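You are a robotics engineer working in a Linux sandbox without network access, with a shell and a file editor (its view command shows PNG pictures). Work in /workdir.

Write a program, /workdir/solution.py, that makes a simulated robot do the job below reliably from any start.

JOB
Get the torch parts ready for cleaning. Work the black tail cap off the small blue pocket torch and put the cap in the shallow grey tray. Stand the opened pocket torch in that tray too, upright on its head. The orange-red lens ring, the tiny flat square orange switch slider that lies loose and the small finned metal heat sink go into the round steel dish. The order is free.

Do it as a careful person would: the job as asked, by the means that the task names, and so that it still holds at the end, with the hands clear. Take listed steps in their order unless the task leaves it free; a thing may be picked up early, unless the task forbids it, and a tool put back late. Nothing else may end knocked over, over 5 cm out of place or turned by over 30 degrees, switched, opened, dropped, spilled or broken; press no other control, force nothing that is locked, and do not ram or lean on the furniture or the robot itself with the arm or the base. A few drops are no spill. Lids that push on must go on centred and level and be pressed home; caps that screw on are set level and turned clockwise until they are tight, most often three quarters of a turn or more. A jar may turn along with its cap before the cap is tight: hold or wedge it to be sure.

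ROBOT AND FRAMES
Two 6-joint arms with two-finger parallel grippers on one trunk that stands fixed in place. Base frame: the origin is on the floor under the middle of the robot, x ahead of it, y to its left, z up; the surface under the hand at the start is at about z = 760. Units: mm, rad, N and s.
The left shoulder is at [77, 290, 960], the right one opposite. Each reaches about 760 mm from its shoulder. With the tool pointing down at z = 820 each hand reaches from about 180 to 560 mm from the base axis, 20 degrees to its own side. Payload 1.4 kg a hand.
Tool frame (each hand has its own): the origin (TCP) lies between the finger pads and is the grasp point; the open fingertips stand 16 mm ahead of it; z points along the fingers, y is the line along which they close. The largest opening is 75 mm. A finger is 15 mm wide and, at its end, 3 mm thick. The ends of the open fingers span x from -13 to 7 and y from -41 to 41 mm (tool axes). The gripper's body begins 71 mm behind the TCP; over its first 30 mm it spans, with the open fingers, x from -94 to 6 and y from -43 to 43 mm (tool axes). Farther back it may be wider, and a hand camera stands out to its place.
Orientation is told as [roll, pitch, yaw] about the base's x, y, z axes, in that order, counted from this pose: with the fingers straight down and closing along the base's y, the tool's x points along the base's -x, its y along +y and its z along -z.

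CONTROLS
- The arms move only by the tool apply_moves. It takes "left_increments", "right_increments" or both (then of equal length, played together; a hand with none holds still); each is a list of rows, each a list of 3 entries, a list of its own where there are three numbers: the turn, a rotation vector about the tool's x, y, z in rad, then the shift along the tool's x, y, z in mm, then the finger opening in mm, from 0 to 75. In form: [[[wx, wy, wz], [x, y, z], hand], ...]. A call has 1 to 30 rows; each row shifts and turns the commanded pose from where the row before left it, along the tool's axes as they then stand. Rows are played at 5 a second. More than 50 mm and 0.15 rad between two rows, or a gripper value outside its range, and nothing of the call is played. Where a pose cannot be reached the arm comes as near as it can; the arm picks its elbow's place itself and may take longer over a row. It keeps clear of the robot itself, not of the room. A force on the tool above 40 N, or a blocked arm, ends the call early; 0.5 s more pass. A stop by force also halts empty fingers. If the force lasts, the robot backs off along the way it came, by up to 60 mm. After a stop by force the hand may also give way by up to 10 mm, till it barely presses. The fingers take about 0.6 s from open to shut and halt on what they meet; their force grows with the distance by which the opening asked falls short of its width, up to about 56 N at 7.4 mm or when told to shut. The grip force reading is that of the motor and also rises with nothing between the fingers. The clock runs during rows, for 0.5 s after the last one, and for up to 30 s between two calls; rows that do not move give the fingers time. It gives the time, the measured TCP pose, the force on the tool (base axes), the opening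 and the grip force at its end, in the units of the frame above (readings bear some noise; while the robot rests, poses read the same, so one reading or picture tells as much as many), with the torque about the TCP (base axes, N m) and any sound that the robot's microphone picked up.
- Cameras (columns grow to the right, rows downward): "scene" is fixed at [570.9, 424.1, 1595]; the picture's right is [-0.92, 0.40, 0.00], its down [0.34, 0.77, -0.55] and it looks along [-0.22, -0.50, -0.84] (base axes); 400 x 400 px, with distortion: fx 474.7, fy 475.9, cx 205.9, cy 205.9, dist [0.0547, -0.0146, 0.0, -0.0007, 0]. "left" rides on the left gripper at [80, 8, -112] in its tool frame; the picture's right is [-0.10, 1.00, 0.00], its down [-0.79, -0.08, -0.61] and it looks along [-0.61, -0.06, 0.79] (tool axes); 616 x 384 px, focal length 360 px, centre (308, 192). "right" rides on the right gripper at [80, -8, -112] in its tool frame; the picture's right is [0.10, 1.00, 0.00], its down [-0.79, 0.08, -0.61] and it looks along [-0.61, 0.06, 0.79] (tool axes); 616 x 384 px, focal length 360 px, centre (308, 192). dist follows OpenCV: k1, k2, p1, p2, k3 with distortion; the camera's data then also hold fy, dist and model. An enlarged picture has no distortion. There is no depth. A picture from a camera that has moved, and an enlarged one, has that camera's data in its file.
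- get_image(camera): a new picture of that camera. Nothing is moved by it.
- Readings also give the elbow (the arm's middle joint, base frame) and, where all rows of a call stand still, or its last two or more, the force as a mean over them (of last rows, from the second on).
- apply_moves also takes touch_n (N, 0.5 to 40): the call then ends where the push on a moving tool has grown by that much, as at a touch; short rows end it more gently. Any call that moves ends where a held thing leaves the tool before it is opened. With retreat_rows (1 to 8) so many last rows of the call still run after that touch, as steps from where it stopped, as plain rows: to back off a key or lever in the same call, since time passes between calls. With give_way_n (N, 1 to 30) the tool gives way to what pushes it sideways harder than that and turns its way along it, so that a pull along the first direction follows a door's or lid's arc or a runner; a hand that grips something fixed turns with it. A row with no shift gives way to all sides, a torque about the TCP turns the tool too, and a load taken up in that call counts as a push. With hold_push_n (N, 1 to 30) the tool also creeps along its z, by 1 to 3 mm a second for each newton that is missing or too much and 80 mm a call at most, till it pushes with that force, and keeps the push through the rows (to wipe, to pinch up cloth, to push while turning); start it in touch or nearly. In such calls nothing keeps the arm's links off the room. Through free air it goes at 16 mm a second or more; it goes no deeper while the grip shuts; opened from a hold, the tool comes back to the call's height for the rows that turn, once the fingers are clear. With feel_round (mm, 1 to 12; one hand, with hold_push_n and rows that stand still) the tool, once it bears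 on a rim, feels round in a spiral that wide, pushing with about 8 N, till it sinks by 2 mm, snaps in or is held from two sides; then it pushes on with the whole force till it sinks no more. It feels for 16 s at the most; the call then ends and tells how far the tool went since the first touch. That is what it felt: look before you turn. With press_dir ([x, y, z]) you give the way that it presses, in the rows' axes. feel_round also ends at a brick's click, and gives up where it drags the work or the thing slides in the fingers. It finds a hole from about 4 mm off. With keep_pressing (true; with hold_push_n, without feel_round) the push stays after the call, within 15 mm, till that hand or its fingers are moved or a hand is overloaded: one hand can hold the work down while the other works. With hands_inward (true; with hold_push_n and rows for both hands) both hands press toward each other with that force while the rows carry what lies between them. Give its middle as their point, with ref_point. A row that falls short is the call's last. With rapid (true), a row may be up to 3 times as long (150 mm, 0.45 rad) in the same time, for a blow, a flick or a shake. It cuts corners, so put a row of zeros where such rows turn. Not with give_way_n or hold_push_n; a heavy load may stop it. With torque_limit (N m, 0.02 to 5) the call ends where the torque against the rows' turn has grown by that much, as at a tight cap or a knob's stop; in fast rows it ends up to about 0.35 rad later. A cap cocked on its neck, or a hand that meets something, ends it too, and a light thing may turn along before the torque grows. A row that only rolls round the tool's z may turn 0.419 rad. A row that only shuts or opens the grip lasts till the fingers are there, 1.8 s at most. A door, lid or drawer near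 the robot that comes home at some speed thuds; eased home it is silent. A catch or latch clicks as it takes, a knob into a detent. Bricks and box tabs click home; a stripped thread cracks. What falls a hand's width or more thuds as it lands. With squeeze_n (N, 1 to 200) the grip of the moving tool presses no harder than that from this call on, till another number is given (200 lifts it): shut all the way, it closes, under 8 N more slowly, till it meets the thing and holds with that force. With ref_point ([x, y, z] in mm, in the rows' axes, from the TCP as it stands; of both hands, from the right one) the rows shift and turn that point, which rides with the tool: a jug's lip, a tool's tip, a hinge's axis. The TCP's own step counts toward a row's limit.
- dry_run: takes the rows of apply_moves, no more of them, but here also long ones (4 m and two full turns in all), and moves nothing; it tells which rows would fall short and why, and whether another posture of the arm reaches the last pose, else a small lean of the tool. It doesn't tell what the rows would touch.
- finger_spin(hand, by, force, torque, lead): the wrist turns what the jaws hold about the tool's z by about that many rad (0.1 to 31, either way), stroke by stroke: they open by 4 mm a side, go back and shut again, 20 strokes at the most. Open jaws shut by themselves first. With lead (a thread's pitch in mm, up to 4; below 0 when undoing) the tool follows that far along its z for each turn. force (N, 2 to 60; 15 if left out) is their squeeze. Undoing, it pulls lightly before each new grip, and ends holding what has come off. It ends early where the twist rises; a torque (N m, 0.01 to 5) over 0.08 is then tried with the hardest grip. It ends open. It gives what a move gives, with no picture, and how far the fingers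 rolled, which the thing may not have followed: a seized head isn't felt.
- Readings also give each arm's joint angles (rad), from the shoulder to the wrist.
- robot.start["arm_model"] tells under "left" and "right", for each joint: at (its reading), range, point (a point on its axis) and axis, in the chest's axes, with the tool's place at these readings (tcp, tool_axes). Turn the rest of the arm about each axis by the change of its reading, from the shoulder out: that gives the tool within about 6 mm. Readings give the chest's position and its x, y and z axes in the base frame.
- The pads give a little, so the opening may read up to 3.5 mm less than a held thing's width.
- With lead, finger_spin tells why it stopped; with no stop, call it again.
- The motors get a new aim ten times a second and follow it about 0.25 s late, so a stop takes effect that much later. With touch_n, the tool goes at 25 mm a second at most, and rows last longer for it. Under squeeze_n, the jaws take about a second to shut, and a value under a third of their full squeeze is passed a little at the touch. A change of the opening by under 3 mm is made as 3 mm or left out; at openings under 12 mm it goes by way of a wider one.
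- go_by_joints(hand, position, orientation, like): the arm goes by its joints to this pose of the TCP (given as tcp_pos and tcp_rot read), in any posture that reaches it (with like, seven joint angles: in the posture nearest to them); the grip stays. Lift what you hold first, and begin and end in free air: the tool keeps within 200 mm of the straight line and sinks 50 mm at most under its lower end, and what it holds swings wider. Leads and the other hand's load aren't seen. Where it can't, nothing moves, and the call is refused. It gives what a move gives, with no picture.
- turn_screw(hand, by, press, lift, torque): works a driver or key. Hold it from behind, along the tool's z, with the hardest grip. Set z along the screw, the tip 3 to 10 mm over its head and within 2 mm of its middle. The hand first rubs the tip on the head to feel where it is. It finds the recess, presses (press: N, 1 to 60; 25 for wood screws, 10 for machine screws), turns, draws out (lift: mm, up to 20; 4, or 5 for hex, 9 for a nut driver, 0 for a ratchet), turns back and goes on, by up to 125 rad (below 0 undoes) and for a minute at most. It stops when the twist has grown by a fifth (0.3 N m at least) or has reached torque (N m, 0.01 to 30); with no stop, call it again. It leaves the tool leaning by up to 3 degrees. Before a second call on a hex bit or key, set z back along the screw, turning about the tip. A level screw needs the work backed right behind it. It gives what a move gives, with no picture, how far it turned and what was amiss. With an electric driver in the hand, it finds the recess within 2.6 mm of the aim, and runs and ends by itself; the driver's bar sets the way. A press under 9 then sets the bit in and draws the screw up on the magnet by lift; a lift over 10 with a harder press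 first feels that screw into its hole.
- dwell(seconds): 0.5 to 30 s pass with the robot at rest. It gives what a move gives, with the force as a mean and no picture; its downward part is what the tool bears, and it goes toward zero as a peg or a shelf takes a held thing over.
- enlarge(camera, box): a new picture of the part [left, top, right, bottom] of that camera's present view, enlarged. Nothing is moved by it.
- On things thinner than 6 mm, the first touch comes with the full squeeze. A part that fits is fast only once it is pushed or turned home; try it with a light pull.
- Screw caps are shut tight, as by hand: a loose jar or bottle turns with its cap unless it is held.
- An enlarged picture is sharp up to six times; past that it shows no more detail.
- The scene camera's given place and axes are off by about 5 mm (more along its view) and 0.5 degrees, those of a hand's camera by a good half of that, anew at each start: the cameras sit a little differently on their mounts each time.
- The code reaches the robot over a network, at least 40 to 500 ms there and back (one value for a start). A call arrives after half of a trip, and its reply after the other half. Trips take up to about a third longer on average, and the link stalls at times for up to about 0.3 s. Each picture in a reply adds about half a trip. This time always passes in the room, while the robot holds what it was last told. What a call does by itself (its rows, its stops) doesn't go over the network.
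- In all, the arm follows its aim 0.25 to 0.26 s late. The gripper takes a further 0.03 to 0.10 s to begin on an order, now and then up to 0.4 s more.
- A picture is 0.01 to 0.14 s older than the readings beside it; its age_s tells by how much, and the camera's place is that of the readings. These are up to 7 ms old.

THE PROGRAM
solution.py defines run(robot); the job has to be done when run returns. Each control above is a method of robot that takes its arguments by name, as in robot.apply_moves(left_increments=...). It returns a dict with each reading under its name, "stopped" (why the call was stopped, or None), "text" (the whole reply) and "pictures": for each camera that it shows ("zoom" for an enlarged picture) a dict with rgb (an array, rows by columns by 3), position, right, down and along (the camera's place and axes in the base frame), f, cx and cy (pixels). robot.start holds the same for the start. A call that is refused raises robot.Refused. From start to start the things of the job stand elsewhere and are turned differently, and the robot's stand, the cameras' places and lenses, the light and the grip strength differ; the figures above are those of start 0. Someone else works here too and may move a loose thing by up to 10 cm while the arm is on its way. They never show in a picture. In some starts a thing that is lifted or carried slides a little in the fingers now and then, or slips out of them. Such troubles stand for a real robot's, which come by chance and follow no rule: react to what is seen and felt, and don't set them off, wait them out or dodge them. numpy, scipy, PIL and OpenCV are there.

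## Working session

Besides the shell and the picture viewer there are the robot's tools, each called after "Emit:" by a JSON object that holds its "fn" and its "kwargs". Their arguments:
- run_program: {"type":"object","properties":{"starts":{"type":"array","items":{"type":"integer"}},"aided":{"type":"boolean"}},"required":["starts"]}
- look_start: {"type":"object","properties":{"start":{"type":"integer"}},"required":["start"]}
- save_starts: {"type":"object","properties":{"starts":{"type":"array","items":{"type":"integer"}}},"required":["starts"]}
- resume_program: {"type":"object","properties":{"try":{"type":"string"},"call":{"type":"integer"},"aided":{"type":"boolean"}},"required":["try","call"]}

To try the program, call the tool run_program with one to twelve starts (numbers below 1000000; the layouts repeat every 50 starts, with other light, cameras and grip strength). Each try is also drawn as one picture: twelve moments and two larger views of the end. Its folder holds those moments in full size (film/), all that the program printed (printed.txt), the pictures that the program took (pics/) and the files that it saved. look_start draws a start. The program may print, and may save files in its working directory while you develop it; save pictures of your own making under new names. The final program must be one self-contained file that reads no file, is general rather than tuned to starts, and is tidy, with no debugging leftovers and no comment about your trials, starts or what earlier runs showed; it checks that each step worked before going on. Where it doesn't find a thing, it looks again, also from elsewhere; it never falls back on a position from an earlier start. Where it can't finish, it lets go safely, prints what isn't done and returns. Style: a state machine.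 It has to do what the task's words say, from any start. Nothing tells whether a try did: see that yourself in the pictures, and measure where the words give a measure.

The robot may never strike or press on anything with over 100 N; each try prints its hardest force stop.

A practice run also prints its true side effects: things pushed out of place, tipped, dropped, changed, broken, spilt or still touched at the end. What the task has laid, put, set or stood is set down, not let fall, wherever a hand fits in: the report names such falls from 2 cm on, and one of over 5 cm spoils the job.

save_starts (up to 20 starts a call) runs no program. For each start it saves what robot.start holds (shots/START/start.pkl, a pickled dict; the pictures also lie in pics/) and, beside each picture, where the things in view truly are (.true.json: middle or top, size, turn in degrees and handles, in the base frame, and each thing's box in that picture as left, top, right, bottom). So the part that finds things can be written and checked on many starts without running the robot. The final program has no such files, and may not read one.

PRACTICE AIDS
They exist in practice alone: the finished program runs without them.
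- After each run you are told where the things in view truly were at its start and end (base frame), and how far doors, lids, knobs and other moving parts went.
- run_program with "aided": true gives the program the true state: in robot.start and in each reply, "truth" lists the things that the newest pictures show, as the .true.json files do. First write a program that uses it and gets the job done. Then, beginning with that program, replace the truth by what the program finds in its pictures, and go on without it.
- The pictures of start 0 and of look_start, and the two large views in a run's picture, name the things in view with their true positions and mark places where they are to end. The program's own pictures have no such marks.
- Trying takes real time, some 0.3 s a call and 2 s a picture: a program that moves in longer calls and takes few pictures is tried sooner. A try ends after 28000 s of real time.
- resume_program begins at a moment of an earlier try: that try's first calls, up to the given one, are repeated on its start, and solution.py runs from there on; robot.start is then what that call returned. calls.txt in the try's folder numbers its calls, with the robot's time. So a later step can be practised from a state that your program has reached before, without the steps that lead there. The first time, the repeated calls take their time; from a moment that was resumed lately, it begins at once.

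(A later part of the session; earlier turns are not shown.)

```bash
cd /workdir; cat dev/p5_job.py
```

```text
# ---------------------------------------------------------------- the job

NAMES = {CAPPED_TORCH: "the pocket torch", OPEN_TORCH: "the opened pocket torch", CAP: "the tail cap",
         SLIDER: "the switch slider", HEAT_SINK: "the heat sink", RING: "the lens ring",
         DISH: "the steel dish", TRAY: "the tray"}
PARTS = (SLIDER, HEAT_SINK, RING)
GOALS = {CAP: TRAY, CAPPED_TORCH: TRAY, OPEN_TORCH: TRAY, SLIDER: DISH, HEAT_SINK: DISH, RING: DISH}
SQUEEZE = {CAP: 45.0, CAPPED_TORCH: 200.0, OPEN_TORCH: 200.0, SLIDER: 20.0, HEAT_SINK: 30.0, RING: 20.0}
MOST_EFFORT = 12

# Places of the left hand (the right one's are mirrored): out of the fixed camera's way, the same with a load
# and therefore over the table, and to look from (with the tool's azimuth).
PARKING = np.array([[230.0, 400.0, 980.0], [260.0, 190.0, 1000.0]])
WAITING = np.array([[490.0, 420.0, 910.0], [490.0, 170.0, 910.0]])
LOOKOUTS = [([300.0, 130.0, 1000.0], 0), ([300.0, 320.0, 1000.0], 0), ([460.0, 330.0, 950.0], -60),
            ([400.0, 120.0, 930.0], -20)]

# The torch is opened in the air, tilted, with the left hand on its head and the right hand on its tail.
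MEETING, MEETING_AZIMUTH, MEETING_TILT = np.array([500.0, -30.0, 850.0]), deg(60), deg(40)
MEETING_AXIS = -tool_axes(MEETING_AZIMUTH, MEETING_TILT)[:, 2]
HEAD_GRIP_AXES = turn(MEETING_AXIS * deg(30)) @ (tool_axes(MEETING_AZIMUTH, MEETING_TILT)[:, ::-1] * [1, -1, 1])
ASIDE = np.array([0.0, 100.0, 10.0])
STROKE, MOST_STROKES = (deg(90), deg(-45)), 10
TEST_PULLS = [(16.0, 4.5), (14.0, 14.0), (22.0, 24.0)]  # each pull, and how far a free cap has followed by then
IN_HAND = [10, 10, 10, 0.2, 0.2, 0.2]


class Job:
    """A state machine: each state is a method that does one step, checks it and returns the next state.

    A state whose check fails raises Trouble, which leads to the state `recover`.
    """

    def __init__(self, robot):
        self.rig = Rig(robot)
        self.troubles = Trouble, robot.Refused, np.linalg.LinAlgError, cv2.error, ValueError
        self.left, self.right = self.hands = Hand(self.rig, "left"), Hand(self.rig, "right")
        self.overview = Overview(self.rig)
        self.torch = self.thing = CAPPED_TORCH  # the torch as it is now, and the thing that is being dealt with
        self.hand = self.right                  # the hand that deals with it
        self.seen = {}                          # thing: (form, fit), for those that rest
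        self.placed = set()                     # things that were seen in their vessel from close by
        self.effort = Counter()                 # tries and setbacks, by thing
        self.tried = defaultdict(list)          # the ways that were taken, by thing
        self.tail = None                        # the torch in the left hand, as the right hand's camera sees it
        self.strokes = 0                        # how often the cap was gripped and turned
        self.edge = None                        # where the table begins

    def run(self):
        state = self.prepare
        while state:
            try:
                state = state()
            except self.troubles as trouble:
                print(f"{state.__name__}: {trouble}")
                self.effort[self.thing] += 1
                state = self.recover if self.effort[self.thing] < 2 * MOST_EFFORT else self.finish

    # ------------------------------------------------------------ looking

    def prepare(self):
        for hand in self.hands:
            if not hand.calibrate_camera():
                hand.grip(Hand.OPEN - 25)
                hand.calibrate_camera()
        return self.survey

    def survey(self):
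        """Finds what is not in a hand with the fixed camera, a second time with the arms elsewhere if need be."""
        loads = [hand.load for hand in self.hands]
        self.seen = {}
        for choice in (0, 1):
            for hand in self.hands:
                self.park(hand, choice)
            view = self.overview.look()
            self.edge = self.edge or table_edge(view)
            for thing in (TRAY, DISH, self.torch, RING, HEAT_SINK, CAP, SLIDER):
                if thing not in loads and not (thing is CAP and self.torch.capped):
                    self.find(thing, self.overview, view, 0.3)
            if all(thing in self.seen or thing in loads for thing in (TRAY, DISH, *self.open_tasks())):
                break
        return self.choose

    def search(self):
        """Looks with the hands' cameras for the thing in question or its vessel."""
        vessel = GOALS[self.thing]
        sought = self.thing if vessel in self.seen else vessel
        if sought in PARTS and self.tried[sought] and self.look_into_dish(self.left):
            return self.choose
        for hand in (self.left, self.right) if vessel is DISH else (self.right, self.left):
            for place, azimuth in [] if hand.load else LOOKOUTS:
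                hand.asked_opening = Hand.OPEN
                hand.fly(place * hand.mirror, tool_axes(deg(azimuth) * hand.mirror[1]))
                if self.find(sought, hand, hand.look(), 6.0):
                    self.park(hand)
                    return self.choose
            self.park(hand)
        self.effort[self.thing] += MOST_EFFORT // 3
        raise Trouble(f"{NAMES[sought]} is not to be seen")

    def find(self, thing, camera, view, height_doubt):
        """Notes where a thing rests, and hides it in the view. Returns whether it was found."""
        hidden_in_dish = thing in PARTS and thing in self.placed
        found = self.seen.get(thing) or find_thing(camera, view, [thing] if hidden_in_dish else FORMS[thing],
                                                   height_doubt)
        if found is None:
            return False
        cap_is_off = CAP in self.placed or any(hand.load is CAP for hand in self.hands)
        if thing is self.torch and camera is self.overview and self.strokes and not cap_is_off:
            index, pose = FORMS[thing].index(found[0]), found[1].carrying(found[0].posture)
            self.seen.pop(thing, None)
            thing = self.torch = CAPPED_TORCH if cap_darkness(view, pose) > 0.62 else OPEN_TORCH
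            found = FORMS[thing][index], found[1]
        self.seen[thing] = found
        if not isinstance(thing, Vessel):
            view.hide(*found)
        return True

    def look_into_dish(self, hand):
        """Checks from above whether the part in question lies in the dish."""
        dish = self.where(DISH)
        hand.asked_opening = Hand.OPEN
        hand.fly(*viewing_pose(hand, dish.p, hand.azimuth(dish.p), 5))
        dish = self.sight(hand, DISH, dish, 45)
        if shows_in_dish(hand.look(dish.p + DISH.middle, DISH.radius), self.thing, dish):
            self.placed.add(self.thing)
        return self.thing in self.placed

    @staticmethod
    def glimpse(hand, form, guess, within, height_doubt=6.0):
        """A resting thing as the hand's camera sees it, or None."""
        view = hand.look(guess.place(form.middle), max(form.radius, form.top / 2) + within + 10)
        if hand.load:
            view.hide(hand.load, hand.carried)
        fit = locate(view, form, guess, within, height_doubt, known=True)
        return fit if fit and flat_distance(fit.p, guess.p) < 1.5 * within + 5 else None

    def sight(self, hand, form, guess, within):
        fit = self.glimpse(hand, form, guess, within)
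        if fit is None:
            raise Trouble(f"{NAMES[form.thing]} is not where it was")
        return fit

    def sight_held(self, hand, guess):
        """The torch in either hand as this hand's camera sees it."""
        for radius in (90, 200):
            view = hand.look(guess.place(self.torch.middle), radius)
            fit = (find_coloured(view, self.torch, guess, IN_HAND, 45, on_table=False)
                   or find_by_edges(view, self.torch, guess, IN_HAND))
            if fit:
                return fit
        raise Trouble(f"{NAMES[self.torch]} is not to be seen in the hand")

    # ------------------------------------------------------------ deciding

    def where(self, thing):
        if thing not in self.seen:
            raise Trouble(f"{NAMES[thing]} is not to be seen")
        return self.seen[thing][1]

    def others(self, *but):
        return [found for thing, found in self.seen.items() if thing not in but]

    def pick_way(self, ways, obstacles):
        """The best of the ways, or None. One that is like an earlier try with this thing costs more."""
        for way in ways:
            way.cost += 30 * sum(way.is_like(earlier) for earlier in self.tried[self.thing] if earlier)
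        self.tried[self.thing].append(best_way(ways, obstacles))
        return self.tried[self.thing][-1]

    def is_done(self, thing):
        if thing not in self.seen or GOALS[thing] not in self.seen:
            return thing in self.placed
        (form, fit), vessel = self.seen[thing], GOALS[thing]
        return vessel.holds(self.where(vessel).local(fit.p)) > 6 and (form is OPEN_TORCH or thing is not self.torch)

    def open_tasks(self):
        things = (CAPPED_TORCH, *PARTS) if self.torch.capped else (CAP, OPEN_TORCH, *PARTS)
        return [thing for thing in things if not self.is_done(thing)]

    def choose(self):
        """Goes on with what a hand holds, or else turns to the next thing."""
        for self.hand in (self.right, self.left):
            if self.hand.load:
                self.thing = self.hand.load
                return self.next_with_load()
        tasks = [thing for thing in self.open_tasks() if self.effort[thing] < MOST_EFFORT]
        if not tasks:
            return self.finish
        self.thing = min(tasks, key=lambda thing: self.effort[thing] // 4)
        self.placed.discard(self.thing)
        return self.take if self.thing in self.seen and GOALS[self.thing] in self.seen else self.search

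    def next_with_load(self):
        hand = self.hand
        if self.effort[self.thing] >= 1.5 * MOST_EFFORT:
            return self.lay_aside
        if GOALS[self.thing] not in self.seen:
            return self.search
        if self.thing is not self.torch:
            return self.put
        if hand is self.left and np.linalg.norm(hand.held.p - HEAD_PAD) < 25 and hand.held.axis[0] < -0.8:
            return self.face_cap if self.torch.capped else self.take_barrel
        if hand is self.right and hand.held.axis[2] < -0.5 and hand.held.axis[0] < 0.3:
            return self.hand_over if self.torch.capped else self.put
        return self.lay_aside

    # ------------------------------------------------------------ taking

    def take(self):
        """Picks up the thing in question from where it rests."""
        self.effort[self.thing] += 1
        form, fit = self.seen[self.thing]
        hands = self.hands if self.thing in PARTS else self.hands[::-1]
        way = self.pick_way(ways_to_take(hands, form, fit), self.others(self.thing))
        if way is None:
            raise Trouble(f"{NAMES[self.thing]} is out of reach")
        self.hand = hand = way.hand
        self.park(self.other(hand))
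        hand.asked_opening = way.opening
        p, R = way.pose()
        hand.fly(drawn_back(p, R, max(CRUISE, p[2] + 70)), R)
        fit = (self.reach_for_tail if isinstance(form, Torch) else self.reach_down)(way, form, fit)
        if isinstance(form, Tipped):
            hand.shut_gently()
        hand.grasp(self.thing, fit.carrying(form.posture), way.grip.width, SQUEEZE[self.thing], way.lean)
        del self.seen[self.thing]
        p, R = hand.pose
        hand.move(p + UP * 40 - R[:, 2] * (0 if hand.reaches(p + UP * 40, R, 30) else 25), R)
        hand.check_load()
        return self.choose

    def reach_for_tail(self, way, torch, fit):
        """Brings the open fingers round the standing torch's upper end, looking on the way."""
        hand = way.hand
        for step, back in enumerate((35, 0, 0, 0, 0)):
            fit = self.sight(hand, torch, fit, 20 if step else 50)
            if step > 1 and np.linalg.norm(fit.place(way.grip.anchor) - hand.p - hand.R @ TAIL_PAD) < 3:
                break
            R = swing(UP, fit.axis) @ way.pose()[1]
            hand.move(fit.p - R @ way.point - R[:, 2] * back, R, 5.0 if back else 2.0)
        return fit

    def reach_down(self, way, form, fit):
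        """Stands the open fingers on the table beside a low thing. Returns how it will lie between them."""
        hand, grip = way.hand, way.grip

        def aim():
            way.spot = fit.place(grip.anchor)
            if not form.round:
                way.azimuth += wrapped(fit.yaw + grip.twist - way.azimuth, np.pi)
            return way.pose()

        fit = self.sight(hand, form, fit, 50)
        p, R = aim()
        hand.move(drawn_back(p, R, p[2] + form.top + 25), R)
        fit = self.sight(hand, form, fit, 20)
        for tries_left in (3, 2, 1, 0):
            p, R = aim()
            hand.move(p + UP * 12, R, 2.5)
            if not hand.touch_down(12):
                raise Trouble("the table was not felt")
            table = (hand.p + hand.R @ TOE)[2]
            fit = Fit(np.r_[fit.p[:2], table], fit.R)
            fit = self.glimpse(hand, form, fit, 15, 0.5 if form.top < 25 else 6.0) or fit
            miss = (aim()[0] - hand.p) * [1, 1, 0]
            if not tries_left or (abs(miss @ level(way.azimuth)) < 3.5 and np.linalg.norm(miss) < 5):
                break
            hand.move(hand.p + UP * 14, hand.R, 6.0)
        R = turn(-UP * grip.skew) @ fit.R
        return Fit(fit.place(grip.anchor) - R @ grip.anchor, R)

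    # ------------------------------------------------------------ opening the torch

    def hand_over(self):
        """The left hand takes the torch, by its head, from the right one."""
        giver, taker = self.right, self.left
        self.present(giver, tool_axes(MEETING_AZIMUTH, MEETING_TILT + giver.load_lean))
        giver.note_load(self.sight_held(giver, giver.carried))
        torch, R = giver.carried, HEAD_GRIP_AXES
        taker.asked_opening = Hand.OPEN
        taker.fly(torch.place(UP * HEAD_GRIP) - R @ HEAD_PAD - R[:, 2] * 75, R)
        torch = self.close_in(taker, torch, HEAD_GRIP, HEAD_PAD, lambda fit: swing(R[:, 0], -fit.axis) @ R, (40, 0))
        taker.grasp(self.torch, torch, 35, SQUEEZE[self.torch], 0.0)
        giver.release(Hand.OPEN)
        giver.move(giver.p - giver.R[:, 2] * 65, giver.R)
        taker.check_load()
        return self.choose

    @staticmethod
    def present(hand, R):
        """Holds the torch at the meeting place, with the tool turned about like this."""
        R = swing(R @ hand.held.axis, MEETING_AXIS) @ R
        p = MEETING - R @ hand.held.p
        if np.linalg.norm(hand.p - p) > 35 or np.linalg.norm(turn_vector(hand.R.T @ R)) > 0.3:
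            hand.fly(p, R)
        hand.check_load()

    def face_torch(self, lean):
        """Brings the right hand before the tail of the torch in the left hand. Returns the tool's axes there."""
        self.right.rise()
        self.present(self.left, HEAD_GRIP_AXES)
        self.tail, R = self.left.carried, tool_axes(MEETING_AZIMUTH, MEETING_TILT + lean)
        self.right.asked_opening = 60.0
        self.right.fly(self.tail.place(UP * (self.torch.top - 8)) - R @ TAIL_PAD - R[:, 2] * 65, R)
        return R

    def close_in(self, hand, torch, height, pad, axes, distances):
        """Brings the tool's pad point to a height on the axis of the torch in the other hand, looking on the way."""
        for step in range(len(distances) + 3):
            torch = self.sight_held(hand, torch)
            target, R = torch.place(UP * height), axes(torch)
            if step >= len(distances) and np.linalg.norm(target - hand.p - hand.R @ pad) < 2.7:
                break
            back = distances[min(step, len(distances) - 1)]
            hand.move(target - R @ pad - R[:, 2] * back, R, 5.0 if back else 1.8)
        return torch

    @staticmethod
    def twist_pose(torch, roll, back=0.0):
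        """The right tool on the torch's axis with its fingertips round the cap."""
        R = swing(MEETING_AXIS, torch.axis) @ tool_axes(MEETING_AZIMUTH, MEETING_TILT, roll)
        return torch.place(UP * (TWIST_GRIP + back)) - R @ TWIST_PAD, R

    def roll_round(self, start, end):
        rolls = np.linspace(start, end, int(abs(end - start) / 0.13) + 2)[1:]
        self.right.run([self.twist_pose(self.tail, roll) for roll in rolls])

    def face_cap(self):
        self.face_torch(deg(30))
        self.tail = self.sight_held(self.right, self.tail)
        self.right.travel(*self.twist_pose(self.tail, STROKE[0], 30))
        self.tail = self.sight_held(self.right, self.tail)
        self.right.move(*self.twist_pose(self.tail, STROKE[0], 15), 5.0)
        return self.twist_cap

    def twist_cap(self):
        """Grips the cap and turns it anticlockwise by one stroke."""
        hand = self.right
        self.left.check_load()
        self.tail = self.close_in(hand, self.tail, TWIST_GRIP, TWIST_PAD,
                                  lambda fit: self.twist_pose(fit, STROKE[0])[1], (0,))
        hand.grasp(CAP, self.tail.carrying(Fit(UP * Torch.BARREL_END)), 24.7, SQUEEZE[CAP], deg(10))
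        self.strokes += 1
        self.roll_round(*STROKE)
        return self.pull_cap

    def pull_cap(self):
        """Tries with a light pull whether the cap is off, and else lets go of it for another stroke."""
        hand, axis = self.right, self.tail.axis
        apart, pulled = (hand.p - self.left.p) @ axis, 0.0
        for distance, least_gap in TEST_PULLS:
            hand.move(hand.p + axis * distance, hand.R)
            pulled += distance
            hand.check_load()
            self.left.check_load()
            if (hand.p - self.left.p) @ axis - apart < least_gap:
                break
        else:
            self.torch = self.left.load = OPEN_TORCH
            self.sight_held(hand, self.tail)
            return self.choose
        hand.move(hand.p - axis * pulled, hand.R)
        hand.release(60.0)
        if self.strokes % MOST_STROKES == 0:
            raise Trouble("the cap does not come off")
        self.roll_round(*STROKE[::-1])
        return self.twist_cap

    def take_barrel(self):
        """The right hand takes the opened torch from the left one, at a lean with which it can stand it in the tray."""
        hand, giver = self.right, self.left
        way = best_way([Way(hand, spot, hand.azimuth(spot) + deg(side), deg(lean),
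                            tail_grip_point(BARREL_GRIP, deg(lean)), 60, cost + abs(lean - 28) + abs(side) / 3)
                        for (spot, cost), lean, side in product(self.tray_spots(), range(25, 46, 5), (-30, 0, 30))],
                       self.others())
        if way is None:
            raise Trouble("the tray is out of reach")
        R = self.face_torch(way.lean)
        torch = self.close_in(hand, self.tail, BARREL_GRIP, TAIL_PAD,
                              lambda fit: swing(MEETING_AXIS, fit.axis) @ R, (30, 0))
        hand.grasp(self.torch, torch, 24, SQUEEZE[self.torch], way.lean)
        giver.release(Hand.OPEN)
        giver.move(giver.p - giver.R[:, 2] * 75, giver.R)
        self.park(giver)
        hand.check_load()
        return self.choose

    # ------------------------------------------------------------ setting down

    def tray_spots(self):
        """Free spots on the tray's floor, with their costs: best toward its ends."""
        tray = self.where(TRAY)
        spots = [(tray.place([x, y, TRAY.floor]), 0.1 * (45 - abs(x) + abs(y)))
                 for x in (-45, -20, 0, 20, 45) for y in (-20, 0, 20)]
        return [(spot, cost + sum(max(65 - flat_distance(spot, fit.p), 0) for _, fit in self.others(TRAY)))
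                for spot, cost in spots]

    def way_into_vessel(self):
        hand, thing = self.hand, self.thing
        if thing is self.torch:
            lean = np.degrees(hand.load_lean)
            return self.pick_way(ways_to_put(hand, self.tray_spots(), [lean], lean, 36), self.others())
        if thing is CAP:
            return self.pick_way(ways_to_put(hand, self.tray_spots(), range(10, 46, 5), 10, 20), self.others())
        floor = self.where(DISH).p + UP * (DISH.floor + 1)
        best = {SLIDER: 8, HEAT_SINK: -8, RING: 4}[thing]
        spots = [(floor + level(hand.azimuth(floor)) * ahead, abs(ahead - best)) for ahead in range(-8, 9, 4)]
        return self.pick_way(ways_to_put(hand, spots, range(15, 51, 5), 20, 9), self.others(*PARTS))

    def put(self):
        """Sets the load down in its vessel and looks whether it is there."""
        hand, thing, vessel = self.hand, self.thing, GOALS[self.thing]
        way = self.way_into_vessel()
        if way is None:
            self.effort[thing] += 2
            return self.hand_over if thing is self.torch else self.lay_aside
        if hand is self.right and self.left.load and flat_distance(self.left.p, MEETING) < 60:
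            self.left.move(self.left.p + ASIDE, self.left.R)
        spot = self.where(vessel).local(way.spot)
        fit = self.hover_over(way, vessel, spot)
        load = self.set_down(way, fit.place(spot), vessel.top + 20)
        if vessel is DISH:
            if not self.look_into_dish(hand):
                raise Trouble(f"{NAMES[thing]} is not to be seen in the dish")
        else:
            self.sight(hand, thing, load, 25)
            self.placed.add(thing)
            self.seen[thing] = thing, Fit(way.spot)
        return self.choose if self.other(hand).load else self.survey

    def hover_over(self, way, vessel, spot):
        """Brings the load over a spot of its vessel, which is looked at from afar and from close by."""
        hand, fit = way.hand, self.where(vessel)
        hand.fly(*viewing_pose(hand, fit.p, way.azimuth, 55 if vessel is TRAY else 0))
        hand.check_load()
        far = self.glimpse(hand, vessel, fit, 50)
        hand.travel(*self.resting_pose(way, (far or fit).place(spot) + UP * (vessel.top + (20 if far else 32))), 8.0)
        near = self.glimpse(hand, vessel, far or fit, 25 if far else 45)
        fit = (near or far) if vessel is DISH else (far or near)
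        if fit is None:
            raise Trouble(f"{NAMES[vessel]} is not where it was")
        if flat_distance(hand.carried.place(hand.load.middle), fit.place(spot)) > 12:
            hand.move(*self.resting_pose(way, fit.place(spot) + UP * (vessel.top + 20)))
        return fit

    def resting_pose(self, way, spot):
        """The tool's pose at which its load rests on the spot. A torch that is to stand is set truly upright."""
        hand, R = way.hand, way.pose()[1]
        if hand.load is self.torch and (R @ hand.held.axis)[2] > 0.7:
            hand.note_load(self.sight_held(hand, hand.carried))
            R = swing(R @ hand.held.axis, UP) @ R
        return spot - R @ hand.resting_point(R), R

    def set_down(self, way, spot, lift):
        """Lowers the load until it rests, lets go and lifts the hand. Returns where the load was left."""
        hand = way.hand
        p, R = self.resting_pose(way, spot)
        hand.move(p + UP * 22, R, 4.0)
        if not hand.touch_down(22):
            raise Trouble(f"nothing was felt under {NAMES[hand.load]}")
        hand.check_load()
        left_at = hand.p + hand.R @ hand.resting_point(hand.R)
        hand.release(way.opening)
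        hand.move(hand.p + UP * lift, R)
        return Fit(left_at)

    def way_aside(self):
        """A way to a free spot that both hands reach. A lying torch is laid with its head toward the left arm."""
        hand = self.hand
        spots = [np.array([x, y, TABLE]) for x in range(420, 541, 30) for y in range(-210, 211, 30)]
        spots = [(spot, max(flat_distance(spot, h.chain.base) for h in self.hands) / 5
                  + max(self.edge + 90 - spot[0], 0)) for spot in spots
                 if all(flat_distance(spot, fit.p) > form.radius + 15 for form, fit in self.others())]
        lean = np.degrees(hand.load_lean)
        ways = ways_to_put(hand, spots, [lean], lean, 25, range(-90, 91, 30))
        for way in ways if hand.load is self.torch else ():
            torch = Fit(*way.pose()).carrying(hand.held)
            if torch.axis[2] < 0.7:
                way.cost += 60 * max(angle_between(torch.axis, level(self.left.azimuth(torch.p))) - deg(40), 0) ** 2
                way.cost += 2 * max(flat_distance(torch.p, self.left.chain.base) - 450, 0)
        return best_way(ways, self.others())

    def lay_aside(self):
        """Sets the load down on the table, to be taken anew."""
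        hand, way = self.hand, self.way_aside()
        if way is None:
            raise Trouble(f"there is no room for {NAMES[self.thing]}")
        self.park(self.other(hand))
        hand.fly(*self.resting_pose(way, way.spot + UP * 70))
        self.set_down(way, way.spot, 50)
        return self.survey

    # ------------------------------------------------------------ setbacks and the end

    def other(self, hand):
        return self.left if hand is self.right else self.right

    @staticmethod
    def park(hand, choice=0):
        place = (WAITING if hand.load else PARKING)[choice] * hand.mirror
        if np.linalg.norm(hand.p - place) > 25:
            hand.fly(place, tool_axes(hand.azimuth(place), max(hand.load_lean, deg(15)) if hand.load else 0.0))

    def recover(self):
        """Works out what the hands still hold, and draws the empty ones back."""
        on_cap = self.right.load is CAP and self.torch.capped
        for hand in self.hands:
            if not hand.holds():
                hand.load = None
        if on_cap and self.left.load and self.right.load:
            return self.pull_cap if self.effort[self.thing] < MOST_EFFORT else self.finish
        if on_cap and self.right.load:
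            self.sort_out_cap()
        elif on_cap and self.left.load:
            self.torch = self.left.load = OPEN_TORCH
        if self.left.load is self.right.load:
            self.right.load = None
        for hand in self.hands:
            if not hand.load and np.linalg.norm(hand.p - PARKING[0] * hand.mirror) > 25:
                hand.release(hand.opening + 20)
                hand.move(hand.p - hand.R[:, 2] * 50, hand.R)
        return self.survey

    def sort_out_cap(self):
        """The left hand has lost the torch while the right one had the cap: sees whether the torch hangs on it."""
        hand = self.right
        try:
            hand.note_load(self.sight_held(hand, hand.carried.carrying(Fit(-UP * Torch.BARREL_END))))
            hand.load, hand.load_lean = CAPPED_TORCH, 0.0
        except Trouble:
            self.torch = OPEN_TORCH

    def finish(self):
        """Lets go of whatever is still held, clears the hands away and tells what is not done."""
        if self.left.load and self.right.load is CAP and self.torch.capped:
            self.right.load = None
        for hand in (self.right, self.left):
            try:
                if hand.holds():
                    self.park(hand, 1)
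                    hand.touch_down(hand.carried.place(hand.load.hull)[:, 2].min() - TABLE)
                hand.release(Hand.OPEN)
                self.park(hand)
            except self.troubles as trouble:
                print(f"finish: {trouble}")
        for thing in self.open_tasks():
            if thing is CAPPED_TORCH:
                print("not done: the pocket torch is not opened, and it and its cap are not in the tray")
            else:
                print(f"not done: {NAMES[thing]} is not in {NAMES[GOALS[thing]]}, or was not seen there")
        return None


def run(robot):
    Job(robot).run()
```

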